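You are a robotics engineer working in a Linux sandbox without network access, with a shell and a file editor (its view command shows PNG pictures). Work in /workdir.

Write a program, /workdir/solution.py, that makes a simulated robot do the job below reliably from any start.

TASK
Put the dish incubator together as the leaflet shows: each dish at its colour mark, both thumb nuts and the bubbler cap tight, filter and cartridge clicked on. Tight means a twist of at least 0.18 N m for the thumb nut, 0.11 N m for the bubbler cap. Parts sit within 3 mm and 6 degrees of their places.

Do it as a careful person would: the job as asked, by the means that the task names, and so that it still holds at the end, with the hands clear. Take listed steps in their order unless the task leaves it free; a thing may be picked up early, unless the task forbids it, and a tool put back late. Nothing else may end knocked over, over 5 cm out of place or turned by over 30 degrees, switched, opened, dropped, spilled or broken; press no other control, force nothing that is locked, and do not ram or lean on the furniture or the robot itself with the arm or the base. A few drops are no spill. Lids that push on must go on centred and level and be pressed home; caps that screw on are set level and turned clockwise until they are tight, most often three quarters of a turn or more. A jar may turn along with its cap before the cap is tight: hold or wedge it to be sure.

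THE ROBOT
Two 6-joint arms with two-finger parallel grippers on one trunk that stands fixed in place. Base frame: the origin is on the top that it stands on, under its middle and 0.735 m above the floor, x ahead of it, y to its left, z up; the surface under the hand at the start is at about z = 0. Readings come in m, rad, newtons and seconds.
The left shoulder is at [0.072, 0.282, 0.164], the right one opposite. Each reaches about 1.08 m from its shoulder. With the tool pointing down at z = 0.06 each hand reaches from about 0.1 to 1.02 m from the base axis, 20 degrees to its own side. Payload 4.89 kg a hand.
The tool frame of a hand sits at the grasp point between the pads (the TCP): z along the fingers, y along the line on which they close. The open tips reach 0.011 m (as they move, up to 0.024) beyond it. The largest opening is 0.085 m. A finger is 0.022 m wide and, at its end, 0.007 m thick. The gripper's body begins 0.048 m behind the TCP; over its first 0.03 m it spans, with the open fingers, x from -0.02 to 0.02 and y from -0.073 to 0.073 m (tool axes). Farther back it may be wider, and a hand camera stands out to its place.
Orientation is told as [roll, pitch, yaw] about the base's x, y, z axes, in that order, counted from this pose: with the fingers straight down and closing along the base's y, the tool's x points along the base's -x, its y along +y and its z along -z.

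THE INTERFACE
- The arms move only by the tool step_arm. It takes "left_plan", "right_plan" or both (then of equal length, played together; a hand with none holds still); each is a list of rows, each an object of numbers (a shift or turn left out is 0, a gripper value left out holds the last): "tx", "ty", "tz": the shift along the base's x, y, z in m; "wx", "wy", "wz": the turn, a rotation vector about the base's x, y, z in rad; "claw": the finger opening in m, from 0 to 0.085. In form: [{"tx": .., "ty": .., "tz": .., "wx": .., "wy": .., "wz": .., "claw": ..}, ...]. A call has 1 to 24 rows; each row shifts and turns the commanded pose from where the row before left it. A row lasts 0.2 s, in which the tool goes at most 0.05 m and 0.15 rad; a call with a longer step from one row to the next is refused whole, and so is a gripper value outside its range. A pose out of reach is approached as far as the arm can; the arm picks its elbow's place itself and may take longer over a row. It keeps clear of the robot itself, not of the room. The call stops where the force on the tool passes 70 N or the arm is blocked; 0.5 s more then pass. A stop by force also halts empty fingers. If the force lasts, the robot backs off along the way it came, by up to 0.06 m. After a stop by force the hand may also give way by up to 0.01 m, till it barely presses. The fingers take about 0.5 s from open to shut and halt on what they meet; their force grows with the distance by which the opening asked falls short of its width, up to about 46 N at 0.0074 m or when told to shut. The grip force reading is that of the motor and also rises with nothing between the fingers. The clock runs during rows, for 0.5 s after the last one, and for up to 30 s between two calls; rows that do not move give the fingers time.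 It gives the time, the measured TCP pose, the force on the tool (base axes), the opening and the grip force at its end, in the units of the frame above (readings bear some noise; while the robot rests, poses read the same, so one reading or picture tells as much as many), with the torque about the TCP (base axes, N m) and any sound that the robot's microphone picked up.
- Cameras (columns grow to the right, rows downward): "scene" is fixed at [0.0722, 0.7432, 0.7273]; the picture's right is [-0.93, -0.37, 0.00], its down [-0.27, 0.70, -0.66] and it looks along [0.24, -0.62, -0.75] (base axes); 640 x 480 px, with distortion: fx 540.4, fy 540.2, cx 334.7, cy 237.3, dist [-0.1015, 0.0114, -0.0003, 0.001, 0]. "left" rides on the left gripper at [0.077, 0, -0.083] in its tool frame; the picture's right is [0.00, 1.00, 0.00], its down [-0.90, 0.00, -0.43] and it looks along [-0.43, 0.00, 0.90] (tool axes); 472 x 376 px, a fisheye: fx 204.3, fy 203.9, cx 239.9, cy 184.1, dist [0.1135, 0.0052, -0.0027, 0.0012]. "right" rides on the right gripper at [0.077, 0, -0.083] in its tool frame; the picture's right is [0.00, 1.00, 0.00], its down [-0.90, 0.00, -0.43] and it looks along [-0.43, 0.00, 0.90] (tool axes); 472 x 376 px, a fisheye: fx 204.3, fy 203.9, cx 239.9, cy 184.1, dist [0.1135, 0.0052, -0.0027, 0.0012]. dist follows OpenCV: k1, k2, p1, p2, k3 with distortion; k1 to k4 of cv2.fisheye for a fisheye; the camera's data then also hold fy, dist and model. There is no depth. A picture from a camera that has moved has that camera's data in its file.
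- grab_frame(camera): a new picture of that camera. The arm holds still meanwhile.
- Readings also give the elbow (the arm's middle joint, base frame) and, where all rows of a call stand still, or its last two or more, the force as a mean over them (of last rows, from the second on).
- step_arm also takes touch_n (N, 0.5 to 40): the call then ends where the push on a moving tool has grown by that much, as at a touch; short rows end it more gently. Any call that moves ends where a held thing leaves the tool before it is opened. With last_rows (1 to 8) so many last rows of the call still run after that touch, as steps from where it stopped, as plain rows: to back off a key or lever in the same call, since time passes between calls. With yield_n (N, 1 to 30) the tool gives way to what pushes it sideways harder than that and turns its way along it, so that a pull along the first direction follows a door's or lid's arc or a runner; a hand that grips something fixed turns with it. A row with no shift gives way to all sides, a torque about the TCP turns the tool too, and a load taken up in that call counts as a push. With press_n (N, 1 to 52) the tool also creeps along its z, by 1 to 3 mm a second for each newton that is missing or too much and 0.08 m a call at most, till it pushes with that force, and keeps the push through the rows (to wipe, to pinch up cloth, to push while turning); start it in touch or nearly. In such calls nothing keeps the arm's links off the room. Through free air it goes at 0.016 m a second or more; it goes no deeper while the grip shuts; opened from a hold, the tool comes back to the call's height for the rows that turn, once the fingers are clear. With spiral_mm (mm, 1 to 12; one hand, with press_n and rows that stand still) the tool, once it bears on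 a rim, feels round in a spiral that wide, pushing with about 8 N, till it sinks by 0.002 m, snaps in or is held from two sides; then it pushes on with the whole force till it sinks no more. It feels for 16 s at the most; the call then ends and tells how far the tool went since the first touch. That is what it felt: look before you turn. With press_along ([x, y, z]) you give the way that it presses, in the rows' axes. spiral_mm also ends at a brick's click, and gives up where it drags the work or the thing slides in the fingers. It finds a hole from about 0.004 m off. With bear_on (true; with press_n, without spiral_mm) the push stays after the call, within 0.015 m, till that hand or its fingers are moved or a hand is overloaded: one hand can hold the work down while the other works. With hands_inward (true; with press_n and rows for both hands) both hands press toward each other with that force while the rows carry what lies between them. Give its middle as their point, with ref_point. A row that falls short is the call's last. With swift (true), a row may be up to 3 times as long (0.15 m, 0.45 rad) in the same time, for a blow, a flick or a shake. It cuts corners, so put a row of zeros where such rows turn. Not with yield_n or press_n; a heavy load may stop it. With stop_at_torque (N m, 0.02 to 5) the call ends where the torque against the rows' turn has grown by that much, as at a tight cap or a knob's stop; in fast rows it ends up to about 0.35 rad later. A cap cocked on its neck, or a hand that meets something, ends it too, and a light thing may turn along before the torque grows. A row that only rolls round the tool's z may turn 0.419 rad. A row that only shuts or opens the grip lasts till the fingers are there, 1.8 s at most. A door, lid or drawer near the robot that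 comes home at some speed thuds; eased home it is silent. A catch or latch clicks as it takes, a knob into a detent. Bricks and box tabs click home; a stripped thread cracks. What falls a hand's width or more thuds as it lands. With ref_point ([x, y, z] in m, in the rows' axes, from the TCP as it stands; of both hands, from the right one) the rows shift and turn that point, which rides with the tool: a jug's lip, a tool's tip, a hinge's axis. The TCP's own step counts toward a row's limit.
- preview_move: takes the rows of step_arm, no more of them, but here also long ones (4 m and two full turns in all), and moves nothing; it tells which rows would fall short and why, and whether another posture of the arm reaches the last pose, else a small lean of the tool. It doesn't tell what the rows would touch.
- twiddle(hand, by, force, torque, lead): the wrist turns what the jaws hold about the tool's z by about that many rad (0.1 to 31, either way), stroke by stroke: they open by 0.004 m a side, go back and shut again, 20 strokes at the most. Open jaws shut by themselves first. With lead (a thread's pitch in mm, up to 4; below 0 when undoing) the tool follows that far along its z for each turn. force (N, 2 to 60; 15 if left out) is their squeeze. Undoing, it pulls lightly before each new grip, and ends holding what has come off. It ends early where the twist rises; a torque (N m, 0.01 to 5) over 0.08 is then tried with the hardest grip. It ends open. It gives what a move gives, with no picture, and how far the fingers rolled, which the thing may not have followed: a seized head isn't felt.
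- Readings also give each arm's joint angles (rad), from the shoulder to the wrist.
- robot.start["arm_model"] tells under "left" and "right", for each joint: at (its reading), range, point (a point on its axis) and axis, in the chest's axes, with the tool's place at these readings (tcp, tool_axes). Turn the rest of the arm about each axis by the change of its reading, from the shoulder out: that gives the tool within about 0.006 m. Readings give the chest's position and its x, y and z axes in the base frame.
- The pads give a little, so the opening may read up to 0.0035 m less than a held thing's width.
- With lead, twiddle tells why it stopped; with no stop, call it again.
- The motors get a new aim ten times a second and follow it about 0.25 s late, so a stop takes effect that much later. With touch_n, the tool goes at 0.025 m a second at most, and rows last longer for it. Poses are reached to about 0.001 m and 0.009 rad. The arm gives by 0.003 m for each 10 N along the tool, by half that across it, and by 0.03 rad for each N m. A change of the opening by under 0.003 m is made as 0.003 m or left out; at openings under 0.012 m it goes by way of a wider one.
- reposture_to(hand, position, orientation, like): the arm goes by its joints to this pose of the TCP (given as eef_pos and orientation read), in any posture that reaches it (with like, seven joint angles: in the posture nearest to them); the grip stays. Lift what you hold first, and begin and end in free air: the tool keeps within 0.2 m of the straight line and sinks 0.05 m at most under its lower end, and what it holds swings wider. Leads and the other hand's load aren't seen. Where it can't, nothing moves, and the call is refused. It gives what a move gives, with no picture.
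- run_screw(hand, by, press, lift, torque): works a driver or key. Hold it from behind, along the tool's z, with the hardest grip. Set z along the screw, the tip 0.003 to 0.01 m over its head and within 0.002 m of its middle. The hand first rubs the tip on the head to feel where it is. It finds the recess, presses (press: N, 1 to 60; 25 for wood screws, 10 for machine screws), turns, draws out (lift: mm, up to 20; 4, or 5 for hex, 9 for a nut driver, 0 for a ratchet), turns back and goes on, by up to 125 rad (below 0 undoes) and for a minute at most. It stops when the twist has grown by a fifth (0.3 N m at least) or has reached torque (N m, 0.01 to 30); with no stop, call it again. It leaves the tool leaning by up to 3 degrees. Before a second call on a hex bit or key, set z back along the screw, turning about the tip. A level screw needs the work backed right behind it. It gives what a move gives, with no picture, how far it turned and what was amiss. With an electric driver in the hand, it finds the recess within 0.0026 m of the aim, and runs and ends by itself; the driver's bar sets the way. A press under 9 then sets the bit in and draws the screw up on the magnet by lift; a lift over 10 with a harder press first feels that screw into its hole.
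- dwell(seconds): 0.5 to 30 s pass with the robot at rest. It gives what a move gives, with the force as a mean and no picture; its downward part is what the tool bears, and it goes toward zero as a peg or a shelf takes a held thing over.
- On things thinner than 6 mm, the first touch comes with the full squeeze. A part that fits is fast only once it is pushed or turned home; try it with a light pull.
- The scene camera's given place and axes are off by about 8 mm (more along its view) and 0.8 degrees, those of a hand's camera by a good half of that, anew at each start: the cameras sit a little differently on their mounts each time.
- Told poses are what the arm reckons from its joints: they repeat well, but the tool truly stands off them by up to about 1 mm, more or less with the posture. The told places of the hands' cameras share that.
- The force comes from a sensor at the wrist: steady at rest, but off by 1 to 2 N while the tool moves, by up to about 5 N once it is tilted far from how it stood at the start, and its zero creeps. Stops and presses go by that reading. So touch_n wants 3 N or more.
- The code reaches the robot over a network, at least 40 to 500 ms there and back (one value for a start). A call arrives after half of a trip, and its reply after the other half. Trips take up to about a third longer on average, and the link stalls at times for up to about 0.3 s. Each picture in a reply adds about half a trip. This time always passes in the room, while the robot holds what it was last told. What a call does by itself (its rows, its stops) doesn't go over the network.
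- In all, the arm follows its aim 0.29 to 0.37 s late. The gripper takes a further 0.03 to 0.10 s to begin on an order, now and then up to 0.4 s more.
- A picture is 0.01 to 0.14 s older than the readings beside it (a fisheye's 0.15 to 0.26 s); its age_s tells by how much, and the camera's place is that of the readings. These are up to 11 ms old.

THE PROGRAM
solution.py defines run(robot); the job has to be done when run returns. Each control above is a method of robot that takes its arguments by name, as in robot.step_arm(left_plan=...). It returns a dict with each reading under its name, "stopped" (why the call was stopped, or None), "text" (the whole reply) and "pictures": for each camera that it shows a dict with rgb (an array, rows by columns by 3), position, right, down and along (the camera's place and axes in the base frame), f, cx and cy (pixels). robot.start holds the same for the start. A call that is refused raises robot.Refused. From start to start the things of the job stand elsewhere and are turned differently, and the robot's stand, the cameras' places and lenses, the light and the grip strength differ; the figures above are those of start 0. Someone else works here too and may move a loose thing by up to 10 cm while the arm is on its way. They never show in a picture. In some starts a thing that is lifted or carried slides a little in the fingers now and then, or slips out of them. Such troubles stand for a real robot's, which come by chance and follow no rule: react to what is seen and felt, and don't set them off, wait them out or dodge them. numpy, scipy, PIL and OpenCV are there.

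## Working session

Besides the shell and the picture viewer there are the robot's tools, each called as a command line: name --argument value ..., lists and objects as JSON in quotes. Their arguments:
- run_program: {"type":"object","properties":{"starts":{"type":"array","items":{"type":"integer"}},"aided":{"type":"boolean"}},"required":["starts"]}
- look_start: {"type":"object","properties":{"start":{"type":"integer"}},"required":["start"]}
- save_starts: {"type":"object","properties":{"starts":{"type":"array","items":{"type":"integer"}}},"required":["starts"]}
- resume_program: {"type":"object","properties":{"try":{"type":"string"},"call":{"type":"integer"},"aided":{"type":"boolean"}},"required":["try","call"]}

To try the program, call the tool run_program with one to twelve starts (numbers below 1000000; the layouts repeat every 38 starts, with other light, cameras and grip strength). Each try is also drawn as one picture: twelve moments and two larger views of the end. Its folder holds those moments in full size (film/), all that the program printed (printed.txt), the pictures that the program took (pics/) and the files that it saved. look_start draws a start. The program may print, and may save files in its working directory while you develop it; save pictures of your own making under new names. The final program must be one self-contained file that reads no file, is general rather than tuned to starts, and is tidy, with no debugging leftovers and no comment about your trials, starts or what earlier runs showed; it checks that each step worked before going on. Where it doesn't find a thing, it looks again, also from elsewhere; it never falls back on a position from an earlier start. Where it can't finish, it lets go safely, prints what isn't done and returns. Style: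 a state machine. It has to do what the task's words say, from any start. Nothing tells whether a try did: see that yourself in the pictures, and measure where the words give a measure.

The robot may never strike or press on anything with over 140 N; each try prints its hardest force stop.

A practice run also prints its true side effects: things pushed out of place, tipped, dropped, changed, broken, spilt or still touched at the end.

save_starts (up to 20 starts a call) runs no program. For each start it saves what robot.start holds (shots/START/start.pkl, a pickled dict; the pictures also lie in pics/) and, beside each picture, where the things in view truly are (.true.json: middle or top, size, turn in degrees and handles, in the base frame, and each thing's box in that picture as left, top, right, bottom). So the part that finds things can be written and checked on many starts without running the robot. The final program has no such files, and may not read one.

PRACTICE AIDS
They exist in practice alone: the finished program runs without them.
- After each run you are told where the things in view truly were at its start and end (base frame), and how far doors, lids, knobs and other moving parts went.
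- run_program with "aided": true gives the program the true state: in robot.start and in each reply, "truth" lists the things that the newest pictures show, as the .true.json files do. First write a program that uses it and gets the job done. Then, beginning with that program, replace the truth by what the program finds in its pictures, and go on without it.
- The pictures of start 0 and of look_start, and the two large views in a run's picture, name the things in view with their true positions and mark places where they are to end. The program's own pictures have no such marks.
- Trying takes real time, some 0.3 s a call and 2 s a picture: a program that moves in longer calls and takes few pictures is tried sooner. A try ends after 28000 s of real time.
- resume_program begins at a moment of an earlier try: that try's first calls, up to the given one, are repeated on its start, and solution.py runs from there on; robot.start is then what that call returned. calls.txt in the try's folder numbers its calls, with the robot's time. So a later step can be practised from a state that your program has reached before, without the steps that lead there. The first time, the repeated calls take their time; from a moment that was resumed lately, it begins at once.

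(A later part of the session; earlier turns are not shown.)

```bash
cd /workdir && cat src/p4*.py src/p5*.py | head -c 29500
```

```text
# ---------------------------------------------------------------- the arms

MOST_ROWS = 24
HOVER = 0.06


class Trouble(Exception):
    """A step did not go as it should; it may be tried again."""


def beads(start, end, radius, count):
    """A link as a row of spheres: x, y, z and radius."""
    return np.c_[np.linspace(start, end, count), np.full(count, radius)]


def gap_between(first, second):
    return (length(first[:, None, :3] - second[None, :, :3]) - first[:, 3:] - second[:, 3]).min()


def line(start, goal, step=0.045):
    """Poses one row apart on the straight way from start to goal, without start."""
    shift, swing = goal[:3, 3] - start[:3, 3], rotvec(goal[:3, :3] @ start[:3, :3].T)
    count = int(max(length(shift) / step, length(swing) / 0.14)) + 1
    return [rigid(start[:3, 3] + share * shift, turn(share * swing) @ start[:3, :3])
            for share in np.arange(1, count + 1) / count]


def rows_through(poses):
    steps = [np.r_[after[:3, 3] - before[:3, 3], rotvec(after[:3, :3] @ before[:3, :3].T)]
             for before, after in zip(poses, poses[1:])]
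    return [dict(zip(("tx", "ty", "tz", "wx", "wy", "wz"), step.tolist())) for step in steps]


class Link:
    """The robot and its latest readings."""

    def __init__(self, robot):
        self.robot, self.reading, self.sounds = robot, dict(robot.start), ""

    def call(self, control, **arguments):
        try:
            reply = getattr(self.robot, control)(**arguments)
        except self.robot.Refused as refusal:
            raise Trouble(f"{control} was refused: {refusal}") from refusal
        self.reading.update(reply)
        self.sounds += str(reply.get("heard", ""))
        return reply


class Arm:
    """One arm: its geometry, its readings and its moves."""

    UPPER, FORE, SIDESTEP, WRIST, HAND = 0.425, 0.392, 0.134, 0.1, 0.242
    ROLL_LIMIT, ELBOW_ROOM, GIVE = 2.85, 0.31, 0.3 * MM

    def __init__(self, link, side):
        self.link, self.side = link, side
        self.mirror = -1 if side == "left" else 1
        self.shoulder = np.add(link.robot.start["arm_model"][side]["point"][0], link.reading["chest position"])
        self.camera = Camera()
        self.rest = rigid(self.shoulder + (0.27, 0.2 * self.mirror, 0.456), DOWN)

    @property
    def pose(self):
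        rotation = Rotation.from_euler("xyz", self.read("orientation")).as_matrix()
        return rigid(self.read("eef_pos"), rotation @ DOWN)

    @property
    def opening(self):
        return float(self.read("grip_width"))

    def read(self, name):
        return np.array(self.link.reading[f"{self.side}_{name}"])

    def pan(self, tool):
        """The direction of the arm's plane."""
        wrist = tool[:3, 3] - self.HAND * tool[:3, 2] - self.shoulder
        offset = np.arcsin(min(1, self.SIDESTEP / length(wrist[:2])))
        return np.arctan2(wrist[1], wrist[0]) - self.mirror * offset

    def links(self, tool):
        """Spheres that cover the arm's inner and outer links, and the room left to its limits."""
        pan, along = self.pan(tool), tool[:3, 2]
        out = np.array([np.cos(pan), np.sin(pan), 0])
        across = np.cross(Z, out)
        inward = self.mirror * across
        wrist = tool[:3, 3] - self.HAND * along
        offset = np.cross(along, across)
        knuckle = wrist - self.WRIST * unit(offset)
        span = np.array([(knuckle - self.shoulder) @ out, knuckle[2] - self.shoulder[2]])
        reach = length(span)
        cosine = (self.UPPER ** 2 + reach ** 2 - self.FORE ** 2) / (2 * self.UPPER * reach)
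        rise = np.arctan2(span[1], span[0]) + np.arccos(np.clip(cosine, -1, 1))
        elbow = self.shoulder + self.UPPER * (np.cos(rise) * out + np.sin(rise) * Z)
        step = self.SIDESTEP * inward
        inner = np.vstack([beads(self.shoulder * (1, 1, 0), self.shoulder, 0.065, 4),
                           beads(self.shoulder, self.shoulder + 1.1 * step, 0.06, 4),
                           beads(self.shoulder + step, elbow + step, 0.052, 11)])
        outer = np.vstack([beads(elbow + step, elbow, 0.065, 3), beads(elbow, knuckle - step, 0.048, 10),
                           beads(knuckle - step, knuckle - step / 2, 0.066, 2), beads(knuckle, wrist, 0.052, 3),
                           beads(wrist - 0.015 * along, wrist + 0.12 * along, 0.044, 4)])
        roll = angle_between(tool[:3, 0], -unit(offset))
        room = min(reach - 0.157, 0.8 - reach, span[0] - 0.02, length(offset) - 0.4, (self.ROLL_LIMIT - roll) / 4,
                   (0.75 - unit(offset)[2]) / 4)
        return inner, outer, room

    def sweep(self, start, goal, elbow_room=ELBOW_ROOM):
        """A way across that stays clear of the arm's own foot and keeps the wrist's roll in range."""
        def angles(tool):
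            yaw, lean = yaw_and_lean(tool)
            return np.r_[self.pan(tool) + wrap(yaw - self.pan(tool)), lean]

        def pushed_out(position):
            offset = (position - self.shoulder) * (1, 1, 0)
            return position + unit(offset) * max(0, elbow_room - length(offset))

        first, last = angles(start), angles(goal)
        here, there = pushed_out(start[:3, 3]), pushed_out(goal[:3, 3])
        count = int(max(length(there - here) / 0.04, length(last - first) / 0.13)) + 1
        corners = [start]
        for share in np.arange(count + 1) / count:
            between = first + share * (last - first)
            corners.append(rigid(pushed_out(here + share * (there - here)), attitude(between[0], between[1:])))
        corners.append(goal)
        return [pose for before, after in zip(corners, corners[1:]) if not np.allclose(before, after)
                for pose in line(before, after)]

    def reaches(self, way):
        """Ask the robot whether it can follow this way."""
        poses = [self.pose, *way]
        picks = np.unique(np.linspace(0, len(way), MOST_ROWS + 1).round().astype(int))
        reply = self.link.call("preview_move", **{self.side + "_plan": rows_through([poses[i] for i in picks])})
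        return "fall short" not in reply["text"]

    def step(self, rows, **options):
        """Play rows. Returns why they were stopped, if they were."""
        for first in range(0, len(rows), MOST_ROWS):
            plan = {self.side + "_plan": rows[first:first + MOST_ROWS]}
            stopped = self.link.call("step_arm", **plan, **options)["stopped"]
            if stopped:
                return stopped
        return None

    def follow(self, way):
        """Go through free air, and make sure that the way's end was reached."""
        goal = way[-1]
        for _ in range(3):
            stopped = self.step(rows_through([self.pose, *way]) + [{}])
            miss = length(self.pose[:3, 3] - goal[:3, 3])
            if stopped or miss > 20 * MM:
                break
            if miss < 1.5 * MM:
                return
            way = line(self.pose, goal)
        if stopped or miss > 4 * MM:
            raise Trouble(f"the {self.side} hand did not get where it was sent: {stopped or 'out of reach'}")

    def move(self, goal, step=0.045):
        self.follow(line(self.pose, goal, step))

    def shift_to(self, position):
        self.move(rigid(position, self.pose[:3, :3]))

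    def feel(self, goal, force=4, step=1.2 * MM):
        """Creep toward goal. Returns whether something was touched on the way."""
        return self.step(rows_through([self.pose, *line(self.pose, goal, step)]), touch_n=force) is not None

    def lower(self, goal):
        """Come down between things, and stop at any touch."""
        if self.feel(goal, 6, 4 * MM):
            raise Trouble(f"the {self.side} hand met something on its way down")
        if length((self.pose - goal)[:3, 3]) > 2.5 * MM:
            raise Trouble(f"the {self.side} hand did not get all the way down")

    def rise(self, height=HOVER):
        self.move(shifted(self.pose, height * Z), 0.025)

    def press(self, force, rows, **options):
        self.step([{}] * rows, press_n=force, press_along=[0, 0, -1], **options)

    def ease_off(self):
        """Take away the push that a press leaves behind."""
        push = self.read("contact_force")[2]
        if push > 6:
            self.feel(shifted(self.pose, push * self.GIVE * Z), step=0.5 * MM)

    def set_fingers(self, opening):
        if abs(opening - self.opening) > 1.5 * MM:
            self.step([{"claw": float(np.clip(opening, 0, WIDE_OPEN))}, {}, {}])

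    def holds(self, handle, within=2.5 * MM):
        return abs(self.opening - handle.width) < within

    def picture(self, other):
        picture = self.link.call("grab_frame", camera=self.side)["pictures"][self.side]
        body = np.vstack([self.links(self.pose)[0], *other.links(other.pose)[:2]])
        return View(picture, self.camera, self.pose, self.opening, body)


# ---------------------------------------------------------------- the bench, ways over it and grasps

CRUISE, MARGIN, SLACK = 0.09, 0.02, 6 * MM
LEAST_GAP, ROOMY = 1 * MM, 2.2 * MM
LEANS = np.array([0, 15, 30, 45, 60, 75, 90]) * DEG


def distance_to(view, part, pose):
    return length(view.eye - carry(pose, part.shown[0].centre))


class Item:
    """A part of the kit where it was last seen, and the view that showed it there."""

    def __init__(self, part, pose, view=None):
        self.part, self.pose, self.seated = part, pose, False
        self.seen_in(view)

    def seen_in(self, view):
        self.view, self.distance = view, distance_to(view, self.part, self.pose) if view else np.inf

    @property
    def key(self):
        """The middle of the solid that it is known by."""
        return carry(self.pose, self.part.shown[0].centre)

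    @property
    def tipped(self):
        """How far it has fallen over; 0 while it more or less stands."""
        return tilt(self.pose) if tilt(self.pose) > (30 if self.part.can_lie else 60) * DEG else 0

    @property
    def perched(self):
        """Whether it is a flat part that leans on something, so that its tilt is unsure."""
        leans = not self.part.can_lie and not self.tipped and tilt(self.pose) > 2 * DEG
        return leans and self.pose[2, 3] > BOARD_TOP + 2 * MM


@dataclass
class Stance:
    """Where the hand stands to take or leave an item, and how much room it has there."""

    cost: float
    gap: float
    opening: float
    tool: np.ndarray


@dataclass
class Grasp:
    """How an arm takes an item and sets it down. hold is the item's pose in the tool's frame."""

    arm: Arm
    item: Item
    handle: Handle
    hold: np.ndarray
    pick: Stance = None
    place: Stance = None
    aside: bool = False
    in_reach: bool = True
    slid: float = 0.0

    @property
    def margin(self):
        """The room to leave round the load. What is only put aside may hang askew."""
        return MARGIN + 0.25 * self.item.part.bound * self.aside


class World:
    """All that the arms have to keep clear of."""

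    def __init__(self, arms):
        self.arms, self.items = arms, []
        self.bumps = []  # tool poses at which a hand met something
        self.upset = set()  # parts that may have fallen
        self.base = self.bench = None
        self.leaflet_shift = 0.0

    def other(self, arm):
        return self.arms[1 - self.arms.index(arm)]

    def on_base(self, place, height=0.0, yaw=0.0):
        """A pose on the incubator, from a place in mm."""
        return self.base @ rigid((place[0] * MM, place[1] * MM, height), turn(yaw * Z))

    def missing(self):
        """The parts of the kit whose places are not known."""
        parts = list(KIT)
        for item in self.items:
            parts.remove(item.part)
        return parts

    def loose(self, part):
        """The items of this part to be set next: any on the incubator, else the level and well seen ones first."""
        items = [item for item in self.items if item.part is part and not item.seated]
        items = [item for item in items if self.floor(item.key) > BASE_TOP / 2] or items
        return sorted(items, key=lambda item: (tilt(item.pose) > 3 * DEG, item.distance))

    def tips(self, part):
        """The tilts at which the part may rest on a level face."""
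        return np.array([0, *[90] * part.can_lie, *part.falls * (part in self.upset)]) * DEG

    def slants(self, part):
        """The tilts at which the part is looked for: after a fall it may lean on something."""
        return np.r_[self.tips(part), np.array([22, 40] if part in self.upset and not part.can_lie else []) * DEG]

    def tops(self):
        """The level faces that something may rest on, the highest first: height, solid and pose."""
        faces = [(item.part.solids[-1], item.pose) for item in self.items if item.seated and item.part.sides == 2]
        faces += [(HOUSING, self.base), (BOARD, self.bench), (TABLE, self.bench)]
        tops = [(carry(pose, solid.centre)[2] + solid.half[2], solid, pose) for solid, pose in faces]
        return sorted(tops, key=lambda top: -top[0])

    def floor(self, point):
        """The height of the face under this point."""
        return next((height for height, solid, pose in self.tops()
                     if solid.distance(carry(inverse(pose), (*point[:2], height - MM))) <= 6 * MM), 0)

    def obstacles(self, without=None):
        fixed = [(BASE, self.base), *((thing, self.bench) for thing in (BENCH, *FIXTURES))]
        return fixed + [(item.part, item.pose) for item in self.items if item is not without]

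    @property
    def leaflet(self):
        return self.bench @ shifted(LEAFLET_POSE, self.leaflet_shift * Y)

    def surroundings(self):
        return [(LEAFLET, self.leaflet), (WALLS, self.bench), (MAST, np.eye(4))]

    @staticmethod
    def gaps(points, obstacles, radius=0.0, far=0.06):
        """For each obstacle, its distance from the nearest point, up to far."""
        found = np.full(len(obstacles), far)
        radius = np.broadcast_to(radius, len(points))
        for index, (thing, pose) in enumerate(obstacles):
            offset = points - carry(pose, thing.middle)
            near = np.einsum("ij,ij->i", offset, offset) < (thing.bound + radius + far) ** 2
            if near.any():
                found[index] = min(far, (thing.distance(carry(inverse(pose), points[near])) - radius[near]).min())
        return found

    def arm_room(self, arm, tool, points=None):
        """Room, less a margin, from the arm's limits, from itself, the resting arm and the surroundings.

        The margin is smallest at the finger tips.
        """
        inner, outer, room = arm.links(tool)
        if room < 0:
            return room
        points = carry(tool, hand_points(0.0)) if points is None else points
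        hand = np.c_[points, -10 * MM * ramp(length(points - tool[:3, 3]), 0.06, 0.04)][::5]
        other = self.other(arm)
        other_hand = beads(other.rest[:3, 3], carry(other.rest, (0.03, 0, -0.1)), 0.08, 2)
        moving = np.vstack([hand, outer])
        return min(room, gap_between(hand, inner) - 0.03,
                   gap_between(moving, np.vstack([*other.links(other.rest)[:2], other_hand])) - 0.012,
                   self.gaps(moving[:, :3], self.surroundings(), moving[:, 3]).min() - 0.012,
                   self.gaps(outer[:, :3], self.obstacles(), outer[:, 3]).min() - 0.015)

    def is_free(self, arm, tool, opening, load=None, slack=0.0):
        """Whether the hand, and what it carries, is well clear of everything at this pose."""
        points, margin = carry(tool, hand_points(round(opening, 3))), MARGIN
        if load:
            points, margin = np.vstack([points, carry(tool @ load.hold, load.item.part.skin)]), load.margin
        clear = points[:, 2].min() > CRUISE and self.gaps(points, self.obstacles(load and load.item)).min() > margin
        return clear and self.arm_room(arm, tool, points) >= -slack

    def way_out(self, arm, pose, ahead):
        """The roomiest way forward to this x: from between the arm's foot and the mast, or off a wall."""
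        way = [pose]
        while way[-1][0, 3] < ahead:
            options = [shifted(way[-1], np.array([20, aside, 0]) * MM) for aside in (0, -6, 6, -15, 15)]
            way.append(max(options, key=lambda tool: self.arm_room(arm, tool)))
        return way

    def routes(self, arm, start, goal, opening, load=None, slack=0.0):
        """Free ways that go straight up, across and straight down: the lowest one of each shape."""
        def free(way, within):
            return all(self.is_free(arm, tool, opening, load, within) for tool in way)

        ceilings = sorted({0.3, max(0.3, start[2, 3], goal[2, 3])})
        for ahead, elbow_room in [(-1, arm.ELBOW_ROOM), (0.24, arm.ELBOW_ROOM), (0.36, arm.ELBOW_ROOM), (-1, 0)]:
            for ceiling, height in itertools.product(ceilings, np.arange(0.11, 0.42, 0.02)):
                above = [rigid((*pose[:2, 3], np.clip(pose[2, 3], height, max(height, ceiling))), pose[:3, :3])
                         for pose in (start, goal)]
                up, down, least = line(start, above[0]), line(above[1], goal), -5 * MM - slack / 2
                if free(above, 2 * slack) and all(self.arm_room(arm, tool) > least for tool in up + down):
                    out, back = (self.way_out(arm, pose, ahead) for pose in above)
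                    across = out[1:] + arm.sweep(out[-1], back[-1], elbow_room) + back[-2::-1]
                    if free(across, slack):
                        yield up + across + down
                        break

    def all_routes(self, arm, goal, opening, load=None):
        """Free ways from where the arm is: direct or with a halt over the board, then with narrower margins."""
        halts = [self.on_base((ahead, -aside * arm.mirror), 0.25)[:3, 3] for ahead in (60, 150) for aside in (150, 0)]
        for slack in (0, SLACK):
            yield from self.routes(arm, arm.pose, goal, opening, load, slack)
            for point in halts:
                halt = rigid(point, attitude(arm.pan(rigid(point, DOWN))))
                for first in self.routes(arm, arm.pose, halt, opening, load, slack):
                    yield from (first + second for second in self.routes(arm, halt, goal, opening, load, slack))

    def vantage(self, arm, point, yaws, heights, asides=(0,)):
        """Ways to the first free pose at which the arm's camera is over this point, or this far aside."""
        for height, yaw, aside in itertools.product(heights, yaws, asides):
            axes = attitude(yaw)
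            tool = rigid((*(point - axes @ (0.75 * LENS + aside * Y))[:2], height), axes)
            in_sight = gap_between(beads(carry(tool, LENS), point, 0.02, 8), arm.links(tool)[0]) > 0
            ways = self.routes(arm, arm.pose, tool, WIDE_OPEN)
            first = in_sight and self.is_free(arm, tool, WIDE_OPEN) and next(ways, None)
            if first:
                return itertools.chain([first], ways)
        return ()

    def stance(self, grasp, gripping, slack=0.0):
        """How the hand stands round its item at this pose, with the best opening; None without room."""
        arm, width, tool = grasp.arm, grasp.handle.width, gripping @ inverse(grasp.hold)
        shut, others = carry(tool, hand_points(width)), self.obstacles(grasp.item)
        if arm.links(tool)[2] < -3 * slack or self.gaps(shut, others, far=0.01).min() < LEAST_GAP - slack:
            return None
        room = min(self.arm_room(arm, shifted(tool, rise * Z), shut + rise * Z) for rise in (0, HOVER, 2 * HOVER))
        if room < -3 * slack:
            return None
        roll = abs(wrap(yaw_and_lean(tool)[0] - arm.pan(tool)))
        bumps = sum(np.allclose(tool, bump, atol=(0.2, 0.2, 0.2, 5 * MM)) for bump in self.bumps)
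        awkward, options = 0.3 * np.exp(-room / 0.01) + 0.03 * roll + abs(tool[2, 1]) + 2 * bumps, []
        for play in (10 * MM, 6.5 * MM, 4 * MM, 2.5 * MM):
            opening = round(min(width + 2 * play, WIDE_OPEN), 3)
            points = carry(tool, hand_points(opening))
            points = points[points[:, 2] < 0.17]
            column = np.vstack([points + rise * Z for rise in (0, 0.012, 0.025, 0.045)])
            gaps = self.gaps(column, [*others, (grasp.item.part, gripping)], far=0.02)
            if gaps.min() > LEAST_GAP - slack:
                cost = np.exp(-gaps / (4 * MM)).sum() + awkward
                options.append(Stance(cost, LEAST_GAP if bumps else gaps.min(), opening, tool))
            if gaps[:-1].min() > 2 * MM + play:
                break
        return min(options, key=lambda option: option.cost, default=None)

    def best_stance(self, grasp, pose, most_lean=78 * DEG):
        """Of the turns about the item's axis that look alike, the one at which the hand stands best."""
        count, options = grasp.item.part.sides or 18, []
        if count > 4 and tilt(pose) > 10 * DEG:
            pose = rigid(pose[:3, 3], level_across(pose[:3, 2]))
        for angle in np.arange(count) * 2 * np.pi / count:
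            gripping = pose @ rigid(rotation=turn(angle * Z))
            tool = gripping @ inverse(grasp.hold)
            if abs(tool[2, 1]) < 0.3 and angle_between(tool[:3, 2], -Z) < most_lean:
                options.append(self.stance(grasp, gripping))
        return min(filter(None, options), key=lambda option: option.cost, default=None)

    def picks(self, item, handle, arms, size, slide):
        """The grasps by which the item can be lifted, with the hand leaning off its axis by this much."""
        for arm, lean in itertools.product(arms, {size, -size}):
            grasp = Grasp(arm, item, handle, handle.hold(lean, item.tipped, slide))
            grasp.pick = self.best_stance(grasp, item.pose, (53 if item.tipped else 62) * DEG)
            if grasp.pick:
                yield grasp

    def grasps(self, item, goal, arms):
        """Ways to take the item and set it upright at goal: the roomy and upright ones first."""
        def cost(grasp):
            return grasp.pick.cost + grasp.place.cost + 0.3 * arms.index(grasp.arm)

        tipped, tight = item.tipped, []
        slides = (0, 5 * MM, 9 * MM, -5 * MM) if tipped else (0, 2 * MM)
        for slide, size in itertools.product(slides, sorted(LEANS, key=lambda size: max(size, abs(tipped - size)))):
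            found = []
            for grasp in self.picks(item, item.part.handle, arms, size, slide):
                grasp.place = self.best_stance(grasp, goal)
                if grasp.place:
                    (found if min(grasp.pick.gap, grasp.place.gap) > ROOMY else tight).append(grasp)
            yield from sorted(found, key=cost)
        yield from sorted(tight, key=cost)

    def detours(self, item, goal, arms):
        """Ways to move the item to a free spot; with a goal, to one from which it can be taken there.

        An item that is upside down is first turned onto its side.
        """
        part = item.part
        handles = [part.handle, *(part.spares if 0 < item.tipped < UPTURNED or not part.can_lie else ())]
        picks = [grasp for handle in handles for size, slide in handle.variants(item.tipped)
                 for grasp in self.picks(item, handle, arms, size, slide)]
        picks.sort(key=lambda grasp: (grasp.pick.gap < ROOMY, grasp.pick.cost + 2 * grasp.pick.tool[2, 2]))
        if item.tipped > UPTURNED:
            picks, goal = [grasp for grasp in picks if grasp.hold[2, 2] < -np.cos(item.tipped - 25 * DEG)], None
        return self.asides(item, picks, goal) if picks else ()

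    def asides(self, item, picks, goal):
        """The best of these grasps that are within reach, each time with a free spot as the place."""
        lies, near = item.pose, item.key if goal is None else (item.key + goal[:3, 3]) / 2
        for spot in itertools.islice(self.spots(item, near), 120):
            for grasp in [grasp for grasp in picks if grasp.in_reach][:8]:
                grasp.place, grasp.aside = self.best_stance(grasp, spot, 62 * DEG), True
                if grasp.place:
                    item.pose = spot
                    onward = goal is None or any(each.pick.gap > ROOMY for each in self.grasps(item, goal, self.arms))
                    item.pose = lies
                    if onward:
                        yield grasp
                    break

    def clearings(self, item, goal, arms):
        """Ways to move a loose neighbour that keeps the hands off the item."""
        items = self.items
        for other in items:
            if other is not item and not other.seated and length(other.key - item.key) < 0.16:
                self.items = [each for each in items if each is not other]
                helps = any(self.grasps(item, goal, arms))
                self.items = items
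                if helps:
                    yield from self.detours(other, None, arms)

    def ways(self, items, goal, arms):
        """All grasps that get one of these items nearer to goal, the direct ones first."""
        for plan, item in itertools.product((self.grasps, self.detours, self.clearings), items):
            if not (item.perched and plan == self.grasps):
                yield from plan(item, goal, arms)

    def spots(self, item, near):
        """Poses in which the item could rest, clear of all else, on the board or the table."""
        part, others = item.part, self.obstacles(item)[:1] + self.obstacles(item)[2:] + self.surroundings()
        yaws = () if part is CAP else (0, 90) if part.sides == 2 else (0,)
        rotations = [self.base[:3, :3] @ turn(yaw * DEG * Z) for yaw in yaws]
        if part is CAP or item.tipped:
            tip = (60 if part in (NUT, FILTER) else 90) * DEG  # on their rims they could fall either way
            rotations += [turn(yaw * DEG * Z) @ turn(tip * X) for yaw in range(0, 360, 45)]
        grid = itertools.product(np.arange(-200, 201, 40) * MM, np.arange(-480, 481, 40) * MM, [0])
        for point in sorted(carry(self.bench, list(grid)), key=lambda point: length(point - near)):
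            for rotation in rotations:
                skin = (part.skin - part.middle) @ rotation.T + point
                floors = {self.floor(corner) for corner in skin[::9] + 0.5 * (skin[::9] - point)}
                if len(floors) == 1 and point[0] > 0.15 and length((point - item.key)[:2]) > 0.05:
                    rise = (max(floors) + 1 * MM - skin[:, 2].min()) * Z
                    if self.gaps(skin + rise, others).min() > 0.035:
                        yield rigid(point + rise - rotation @ part.middle, rotation)
```

```bash
cd /workdir && cat src/p4*.py src/p5*.py | tail -c +29400
```

```text
(no output)
```

```bash
cd /workdir && cat src/p6*.py
```

```text
# ---------------------------------------------------------------- finding things

CAMERA_SIGMA = [4 * MM] * 3 + [0.7 * DEG] * 3 + [0.004, 0.006, 0.006]
SIGHT, NEAR = 0.55, 0.29
LEAST_MERIT = 0.38
MISTAKEN_FOR = {"water": ("mat",), "pink": ("glass", "red")}


def on_the_flat(shift, swing):
    """A fit's sigma for something that stands level at a known height."""
    return [shift, shift, 1e-5, 1e-5, 1e-5, swing]


def loosely(shift, rise, swing):
    """A fit's sigma for something that may be tipped."""
    return [shift, shift, rise, swing, swing, swing]


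def leeway(part, guess):
    """The sigma and the reaches of a first, rough fit."""
    if part.sides == 2 and tilt(guess) > 15 * DEG:
        return loosely(6 * MM, 4 * MM, 8 * DEG), (12, 8, 5, 3) if part is PLATE else (6, 3)
    return on_the_flat(5 * MM, 8 * DEG), (8, 4) if part is BOTTLE else (4,)


class Plan:
    """A picture laid flat on a level plane under the camera."""

    def __init__(self, view, height, cell, half_size):
        steps = np.arange(-half_size, half_size, cell)
        x, y = np.meshgrid(view.eye[0] + steps, view.eye[1] + steps, indexing="ij")
        self.view, self.cell, self.points = view, cell, np.dstack([x, y, np.full(x.shape, height)])
        self.pixels = view.project(self.points)
        self.colours, self.inside = view.colours(self.pixels), view.in_frame(self.pixels)

    def painted(self, paint, sheen=0.0):
        return self.inside & (likeness(paint, self.colours, sheen) > 0.5)

    def blobs(self, mask, least, most):
        """The pixels at the middles of patches whose largest inner circle has a radius in this range."""
        filled = np.zeros(mask.shape, np.uint8)
        outlines, _ = cv2.findContours(mask.astype(np.uint8), cv2.RETR_LIST, cv2.CHAIN_APPROX_NONE)
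        for outline in outlines:
            if cv2.contourArea(outline) < (4 * most / self.cell) ** 2:
                cv2.drawContours(filled, [outline], 0, 1, cv2.FILLED)
        depth = cv2.distanceTransform(filled, cv2.DIST_L2, 5) * self.cell
        count, labels = cv2.connectedComponents((depth > least).astype(np.uint8))
        patches = [np.nonzero(labels == label) for label in range(1, count)]
        return [self.pixels[patch].mean(0) for patch in patches if depth[patch].max() < most]

    def rings(self, radius):
        """The pixels at the middles of bright rings round a darker hole."""
        bright, size = self.colours.min(-1), round(radius / self.cell)
        kernel = cv2.circle(np.zeros((2 * size + 1,) * 2, np.uint8), (size, size), size, 1)
        hole = cv2.blur(bright, (size, size))
        return self.blobs(cv2.erode(bright, kernel) > 1.12 * hole + 0.02, 0, radius)

    def windows(self, paint, radius):
        """The pixels at the middles of round gaps of about this radius in a paint."""
        count, labels = cv2.connectedComponents((~self.painted(paint)).astype(np.uint8))
        shares = np.bincount(labels.ravel()) * self.cell ** 2 / (np.pi * radius ** 2)
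        return [self.pixels[labels == label].mean(0) for label in range(1, count) if 0.5 < shares[label] < 2.5]

    def unlike_the_ground(self, bench):
        """Where the picture is bluer than the table, and where it is paler than the board."""
        below = self.view.at_height(self.pixels, BOARD_TOP)
        off_board = BOARD.distance(carry(inverse(bench), below)) > 3 * MM
        shade, board = self.colours[..., 0], (~off_board & self.painted("board")).astype(np.float32)
        window = (round(0.14 / self.cell),) * 2
        paler = shade * cv2.blur(board, window) > 1.16 * cv2.blur(shade * board, window)
        return off_board & self.painted("water"), ~off_board & self.painted("glass") & paler


def attitudes(part, tips):
    """Rotations in which a part may be found, tipped by these angles."""
    for tip in tips:
        yaws, spins = range(0, 360 // part.sides, 15) if part.sides else [0], [0]
        if 0 < tip < np.pi:
            yaws, spins = range(0, 360, 20), range(0, 180, 45) if part.sides == 2 else [0]
        yield from (turn(yaw * DEG * Z) @ turn(tip * X) @ turn(spin * DEG * Z) for yaw in yaws for spin in spins)


class Eyes:
    """Keeps the world in step with the pictures."""

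    def __init__(self, world):
        self.world = world
        self.marks = {}

    def face(self):
        """The flat features on the incubator's top."""
        return [MAT, *(Solid(colour, (3, 18), -0.02, 0, place) for colour, place in self.marks.items())]

    def landmarks(self):
        """What the incubator is known by, and the least quality of a true fit.

        The cover's walls blur the edges of the mat, so the dishes stand in for it once they are set.
        """
        world = self.world
        dishes = [item for item in world.items if item.seated and item.part in DISHES.values()]
        if len(dishes) < len(DISHES):
            return [*self.face(), *([RING] if self.marks else [])], 0.3
        lids = [dish.part.shown[0].moved(carry(inverse(world.base), dish.key)) for dish in dishes]
        return [*self.face()[1:], RING, *lids], 0.15

    def screens(self, without=None):
        """The solids that may hide something or be its backdrop."""
        world = self.world
        things = [(item.part.shown, item.pose) for item in world.items if item is not without]
        things += [([HOUSING, SOCKET, NIPPLE, *STUDS, MAT], world.base), ([HOLDER, BOARD], world.bench),
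                   (LEAFLET.solids, world.leaflet)]
        return [(solid, pose) for solids, pose in things for solid in solids if solid.paint not in CLEAR_PAINTS]

    @staticmethod
    def base_guesses(view):
        """Poses at which a plan of the picture looks like the white housing with its dark mat."""
        plan = Plan(view, BASE_TOP, 6 * MM, 0.75)
        seen = view.sees(plan.points.reshape(-1, 3)).reshape(plan.points.shape[:2])
        shades = np.where(seen, plan.colours.min(-1), 0.5).astype(np.float32)
        steps = np.arange(-30, 31) * plan.cell
        patch, guesses = np.array(list(itertools.product(steps, steps, [-0.01 * MM]))), []
        for yaw in np.arange(0, 360, 5) * DEG:
            local = patch @ turn(yaw * Z)
            outside = HOUSING.distance(local - MM * Z)
            shade = np.where(MAT.distance(local) <= 0, 0.15, np.where(outside <= 0, 1.0, 0.5))
            shade, mask = (image.reshape(61, 61).astype(np.float32) for image in (shade, outside < 20 * MM))
            match = np.nan_to_num(cv2.matchTemplate(shades, shade, cv2.TM_CCOEFF_NORMED, mask=mask), posinf=0)
            row, column = np.unravel_index(match.argmax(), match.shape)
            guesses.append((match.max(), rigid(plan.points[row + 30, column + 30], turn(yaw * Z))))
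        return [pose for score, pose in sorted(guesses, key=lambda guess: -guess[0])[:3] if score > 0.55]

    def find_base(self, views, near=None):
        """Search the views for the incubator, anywhere or near a pose. Returns its pose, or None."""
        best, (solids, best_quality) = None, self.landmarks()
        for view in views:
            for guess in self.base_guesses(view):
                if near is not None and not np.allclose(guess, near, atol=(0.7, 0.7, 0.7, 0.12)):
                    continue
                reach = max(3, 12 * MM * view.focal[0] / length(view.eye - guess[:3, 3]))
                pose, quality = fit(solids, guess, [view], on_the_flat(10 * MM, 5 * DEG), np.geomspace(reach, 1.5, 5))
                if quality > best_quality:
                    best, best_quality = pose, quality
        return best

    def read_marks(self, views):
        """Learn which colour stands at which mark. Returns whether all four were clear."""
        votes = np.zeros((4, 4))
        for view, (row, place) in itertools.product(views, enumerate(MARK_PLACES)):
            strip = carry(self.world.on_base(place), np.outer(spread(14 * MM, 4 * MM), Y))
            strip = strip[view.sees(strip, self.screens())]
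            if len(strip):
                votes[row] += [view.paint_at(colour, strip).sum() for colour in COLOURS]
        order = max(itertools.permutations(range(4)), key=lambda order: votes[range(4), order].sum())
        self.marks = {COLOURS[index]: place for index, place in zip(order, MARK_PLACES)}
        return (votes[range(4), order] > 0.6 * votes.sum(1) + 2).all()

    def calibrate(self, views):
        """Fit one camera's error, with the incubator's pose, to views from several sides."""
        world, camera, found = self.world, views[0].camera, self.find_base(views, self.world.base)
        if found is not None:
            world.base = world.bench = found
        for sigma, reaches in [(8 * MM, (12, 9, 6, 4, 3)), (3 * MM, (2.5, 2, 1.5))]:
            world.base, quality = fit(self.face(), world.base, views, on_the_flat(sigma, 2 * DEG) + CAMERA_SIGMA,
                                      reaches, self.screens())
            if not self.marks and not self.read_marks(views):
                self.marks = {}
        return quality > 0.45 and bool(self.marks) and length(camera.error[:3]) < 25 * MM

    def find_board(self, views):
        """Place the board, which the incubator stands on at first."""
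        world = self.world
        pose, quality = fit([BOARD, HOLDER], world.base, views, on_the_flat(10 * MM, 2 * DEG),
                            screens=[(HOUSING, world.base)])
        world.bench = pose if quality > 0.3 else world.base

    def find_leaflet(self, views):
        """Place the leaflet behind the board: where the views, laid on its plane, show the same print."""
        world, across, details = self.world, np.arange(-350, 351, 5) * MM, []
        sheet = carry(world.bench @ LEAFLET_POSE, list(itertools.product([0], across, np.arange(20, 280, 5) * MM)))
        for view in views:
            shade = cv2.blur(view.colours(view.project(sheet).reshape(len(across), -1, 2)).min(-1), (1, 3))
            shade[~view.sees(sheet).reshape(shade.shape)] = np.nan
            details.append(np.tanh(np.gradient(shade, axis=0) / 0.15))
        alike = sum(np.nansum(first * second, 1) for first, second in itertools.combinations(details, 2))
        printed = np.clip(alike, 0, np.median(alike[np.abs(across) < 0.12]))
        world.leaflet_shift = max(across[np.abs(across) < 0.12],
                                  key=lambda shift: printed[np.abs(across - shift) < 212 * MM].sum())

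    def sightings(self, part, low, high):
        """Spots of two plans that may show one of the part's solids, and how it would be tipped."""
        tips = self.world.tips(part)
        if part is BOTTLE:
            neck, glass, water = part.shown
            mouth = neck.moved(neck.centre + neck.half * Z)
            yield from ((mouth, pixel, tips[:1]) for pixel in high.rings(10 * MM))
            for solid, mask in zip((water, glass), low.unlike_the_ground(self.world.bench)):
                yield from ((solid, pixel, tips) for pixel in low.blobs(mask, 9 * MM, 35 * MM))
        if part is DISHES["yellow"]:
            yield from ((part.solids[1], pixel, tips[:1]) for pixel in low.windows("yellow", 11 * MM))
        if part in DISHES.values() and part in self.world.upset:
            bottom = part.underside[0]
            pixels = low.blobs(low.painted(bottom.paint, bottom.sheen), 12 * MM, 33 * MM)
            yield from ((bottom, pixel, tips[-1:]) for pixel in pixels)
        for solid in part.shown[:2 if part is CARTRIDGE else 1]:
            least = solid.half.min() if tips.any() else solid.half[0]
            if solid.paint in VIVID_PAINTS:
                pixels = low.blobs(low.painted(solid.paint), 0.6 * least, 1.3 * solid.half[0] + 10 * MM)
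                yield from ((solid, pixel, self.world.slants(part)) for pixel in pixels)

    def explained(self, view, paint, pixel):
        """Whether a spot of this paint belongs to the robot, the leaflet or something known."""
        world = self.world
        low, high = (view.at_height(pixel[None], height) for height in (0.01, 0.085))
        if length(low[0] - view.eye) > SIGHT or view.shows_robot_at(low[0]):
            return True
        alike = (paint, *MISTAKEN_FOR.get(paint, ())) if paint in VIVID_PAINTS else (*CLEAR_PAINTS, "white")
        things = [(item.part.solids, item.pose) for item in world.items]
        things += [([*self.face(), RING], world.base), ([HOLDER], world.bench)]
        screens = [(solid, pose) for solids, pose in things for solid in solids if solid.paint in alike]
        screens += [(SOCKET, world.base)] if paint == "black" else []
        tall = [(solid, pose) for thing, pose in world.surroundings() for solid in thing.solids]
        return not (view.sees(low, screens) & view.sees(high, tall))[0]

    def guesses(self, view, part, solid, pixel, tips):
        """Poses at which the part, resting on something, shows this solid at this pixel."""
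        tops = self.world.tops()
        for rotation in attitudes(part, tips):
            rise = (rotation @ solid.centre)[2] - (part.skin @ rotation[2]).min()
            for height, face, pose in tops:
                point = view.at_height(pixel, height + rise)
                if face.distance(carry(inverse(pose), point - (rise + MM) * Z)) <= 6 * MM:
                    yield rigid(point - rotation @ solid.centre, rotation)
                    if face is BOARD:
                        break

    def laid_level(self, part, pose):
        """The nearest pose in which the part rests on the level face under it."""
        axis, key = pose[:3, 2], part.shown[0].centre
        tip = min(self.world.tips(part), key=lambda tip: abs(tip - tilt(pose)))
        resting = np.sin(tip) * unit(axis * (1, 1, 0)) + np.cos(tip) * Z
        rotation = level_across(resting) if 0 < tip < np.pi else turn(shortest_turn(axis, resting)) @ pose[:3, :3]
        level = rigid(carry(pose, key) - rotation @ key, rotation)
        floor = self.world.floor(carry(pose, key)) + (TUBE_PLAY if part is CAP and tilt(level) < 45 * DEG else 0)
        return shifted(level, (floor - carry(level, part.skin)[:, 2].min()) * Z)

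    def over_board(self, points, margin):
        offsets = carry(inverse(self.world.bench), points) - BOARD.centre
        return (np.abs(offsets) < BOARD.half + margin)[:, :2].all(1)

    def propped(self, part, pose):
        """The pose in which a flat-bottomed part rests here, perhaps with one end on the board."""
        foot, level = part.solids[-1], turn(shortest_turn(pose[:3, 2], Z)) @ pose[:3, :3]
        rim = foot.sharp_edges()[:, :3] * (1, 1, 0) @ level.T
        floors = BOARD_TOP * self.over_board(rim + pose[:3, 3], 3 * MM)
        slope_x, slope_y, height = linprog(Z, -(rim + Z), -floors, bounds=(None, None)).x
        return rigid((*pose[:2, 3], height), turn((slope_y, -slope_x, 0)) @ level)

    def in_the_holder(self, part, pose):
        """Whether the part would lie where the holder is."""
        depth = -HOLDER.distance(carry(inverse(self.world.bench) @ pose, part.skin)).min()
        return depth > 7 * MM and (part is not CAP or tilt(pose) > 20 * DEG)

    @staticmethod
    def judge(part, pose, views, screens, sigma, reaches=(4, 3, 2, 1.5)):
        """Fit the part. Returns its pose and a merit that counts both its edges and its paints."""
        pose, quality = fit(part.looks(pose), pose, views, sigma, reaches, screens)
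        seen, painted = appearance(part, pose, views[-1], screens)
        return pose, quality / (0.75 if part is BOTTLE else 1) * ramp(painted, 0.2, 0.7) * ramp(seen, 0.3, 0.6)

    def measure(self, part, pose, views, screens):
        """Fit the part at rest on the level or on the board's edge, or tipped where near views clearly say so."""
        options, level = [], self.laid_level(part, pose)
        fallen = part in self.world.upset and not part.can_lie
        if distance_to(views[-1], part, pose) < NEAR + 0.05 * fallen:
            swing, doubt = (25 * DEG, 0.1 / len(views)) if part.can_lie else (8 * DEG, 0.13 if fallen else 0.25)
            pose, merit = self.judge(part, pose, views, screens, loosely(5 * MM, 3 * MM * len(views), swing))
            level = self.laid_level(part, pose)
            shift, swing = part.apart(pose, level)
            if shift > 4 * MM or swing > max(3 * DEG, 3 * MM / part.bound):
                sunk = max(0, -self.world.gaps(carry(pose, part.skin), self.world.obstacles()[:2]).min())
                sight = views[-1].eye - pose[:3, 3]
                options.append((shifted(pose, sunk * sight / sight[2]), merit - doubt))
        level, merit = self.judge(part, level, views, screens, on_the_flat(5 * MM, 15 * DEG))
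        sunk = self.over_board(carry(level, part.skin), -4 * MM).any() and level[2, 3] < BOARD_TOP / 2
        options.append((level, merit - 0.15 * sunk))
        if not part.can_lie and tilt(self.propped(part, level)) > tilt(level) + 1 * DEG:
            for _ in range(2):
                level, merit = self.judge(part, self.propped(part, level), views, screens, on_the_flat(5 * MM, 5 * DEG))
            options.append((level, merit))
        return max(options, key=lambda option: option[1])

    def identify(self, part, guesses, views, screens):
        """The best of these guesses, fitted, and its merit. Standing is likelier than lying."""
        screens = [screen for screen in screens if any(view.may_matter(screen, part, guesses[0]) for view in views)]
        count = 6 if part in (BOTTLE, PLATE) else 3
        rough = [self.judge(part, guess, views, screens, *leeway(part, guess))
                 for guess in guesses if not self.in_the_holder(part, guess)]
        rough = sorted((pair for pair in rough if pair[1] > LEAST_MERIT / 4), key=lambda pair: -pair[1])
        kinds = [[pose for pose, _ in rough if np.digitize(tilt(pose), (20 * DEG, UPTURNED)) == kind]
                 for kind in range(3)]
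        fine = [self.measure(part, pose, views, screens) for pose in kinds[0][:3] + kinds[1][:count] + kinds[2][:3]]
        return max(fine, key=lambda pair: pair[1] - 0.06 * abs(wrap(tilt(pair[0]), np.pi)), default=(guesses[0], 0.0))

    def search(self, views, leads=()):
        """Add to the world those missing parts that the views show. leads are items just given up."""
        world, found = self.world, []
        for view in views if world.missing() else ():
            plans = [Plan(view, height, 1.5 * MM, min(0.42, 1.5 * view.eye[2])) for height in (0.025, 0.075)]
            trials = [(item.part, item.part.heart, view.project(item.key), [item.pose]) for item in leads]
            trials += [(part, solid.paint, pixel, list(self.guesses(view, part, solid, pixel, tips)))
                       for part in dict.fromkeys(world.missing())
                       for solid, pixel, tips in self.sightings(part, *plans)
                       if not self.explained(view, solid.paint, pixel)]
            found += [(*self.identify(part, guesses, [view], self.screens()), part, view, paint, pixel)
                      for part, paint, pixel, guesses in trials]
        for pose, merit, part, view, paint, pixel in sorted(found, key=lambda each: -each[1]):
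            if merit > LEAST_MERIT and part in world.missing() and not self.explained(view, paint, pixel):
                world.items.append(Item(part, pose, view))

    def follow_base(self, view):
        """Fit the incubator anew where the view shows it well; what is on it moves along."""
        world, (solids, least_quality) = self.world, self.landmarks()
        dishes = [dish.shown[0] for dish in DISHES.values() if MAT not in solids]
        screens = [screen for screen in self.screens() if screen[0] not in (HOUSING, MAT, *dishes)]
        outline = carry(world.base, np.vstack([solid.sharp_edges()[:, :3] + solid.centre for solid in solids]))
        trust = ramp(view.sees(outline, screens).mean(), 0.4, 0.7)
        if length(view.eye - world.base[:3, 3]) > NEAR or not trust:
            return
        sigma = on_the_flat(2 * MM * trust, 0.5 * DEG * trust)
        pose, quality = fit(solids, world.base, [view], sigma, (4, 3, 2, 1.5), screens)
        if quality < least_quality:
            pose = self.find_base([view], world.base)
        if pose is not None:
            for item in world.items:
                if item.seated:
                    item.pose = pose @ inverse(world.base) @ item.pose
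            world.base = pose

    def follow_holder(self, view):
        """Correct the board's place by the holder on it, where the view shows that well."""
        world, screens = self.world, [screen for screen in self.screens() if screen[0] is not HOLDER]
        outline = carry(world.bench, HOLDER.sharp_edges()[:, :3] + HOLDER.centre)
        if length(view.eye - outline.mean(0)) < 0.24 and view.sees(outline, screens).mean() > 0.7:
            pose, quality = fit([HOLDER], world.bench, [view], on_the_flat(3 * MM, 1e-5), screens=screens)
            if quality > 0.5:
                world.bench = pose

    def observe(self, view, held=None):
        """Check the loose items that this view shows from near, and look for those that are missing."""
        world, doubted = self.world, {}
        self.follow_base(view)
        self.follow_holder(view)
        for item in world.items:
            part, screens = item.part, self.screens(item)
            if item.seated or item is held or distance_to(view, part, item.pose) > NEAR:
                continue
            screens = [screen for screen in screens if view.may_matter(screen, part, item.pose)]
            seen, painted = appearance(part, item.pose, view, screens)
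            pose, merit = self.judge(part, item.pose, [view], screens, on_the_flat(5 * MM, 10 * DEG))
            unsure = merit < LEAST_MERIT or item.distance > NEAR or length((pose - item.pose)[:3, 3]) > 3 * MM
            if (seen > 0.85 and unsure) or (seen > 0.6 and merit < LEAST_MERIT / 3):
                doubted[item] = painted > 0.4 and merit > LEAST_MERIT / 2
        world.items = [item for item in world.items if item not in doubted]
        self.search([view], doubted)
        for item, likely in doubted.items():
            pixel = view.project(item.key)
            if likely and item.part in world.missing() and not self.explained(view, item.part.heart, pixel):
                world.items.append(item)

    def refine(self, item, view, earlier):
        """Fit an item to this view, together with an earlier near one if they agree. Returns whether it is made out."""
        part = item.part
        tips = [*self.world.tips(part), *[45 * DEG] * part.can_lie]
        pivots = [solid.centre for solid in (part.shown[::2] if part is BOTTLE else part.shown[:1])]
        guesses = [rigid(carry(item.pose, pivot) - rotation @ pivot, rotation)
                   for pivot, rotation in itertools.product(pivots, attitudes(part, tips))]
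        if part in self.world.upset and not part.can_lie:
            guesses += self.guesses(view, part, part.shown[0], view.project(item.key), self.world.slants(part))
        near = earlier and distance_to(earlier, part, item.pose) < NEAR
        for views in ([earlier, view], [view]) if near else ([view],):
            pose, merit = self.identify(part, [item.pose, *guesses], views, self.screens(item))
            if merit > LEAST_MERIT:
                item.pose = pose
                item.seen_in(view)
                return True
        return False

    def look(self, arm, held=None):
        """Take a picture and bring the world up to date with it."""
        view = arm.picture(self.world.other(arm))
        self.observe(view, held)
        return view

    def slide(self, item, view):
        """How far the held item has slid down in the fingers, at the least."""
        screens, sigma = self.screens(item), loosely(1.5 * MM, 3 * MM, 2 * DEG)
        fits = [self.judge(item.part, shifted(item.pose, -drop * MM * Z), [view], screens, sigma) for drop in (0, 4, 8)]
        pose, merit = max(fits, key=lambda pair: pair[1])
        return max(0, (item.pose - pose)[2, 3] - 2 * MM) if merit > LEAST_MERIT else 0

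    def settle(self, item, view, sigma, least_merit=LEAST_MERIT / 2):
        """Fit a seated item anew, where the view shows it. Returns whether it does."""
        pose, merit = self.judge(item.part, item.pose, [view], self.screens(item), sigma)
        if merit > least_merit:
            item.pose = pose
        return merit > least_merit
```

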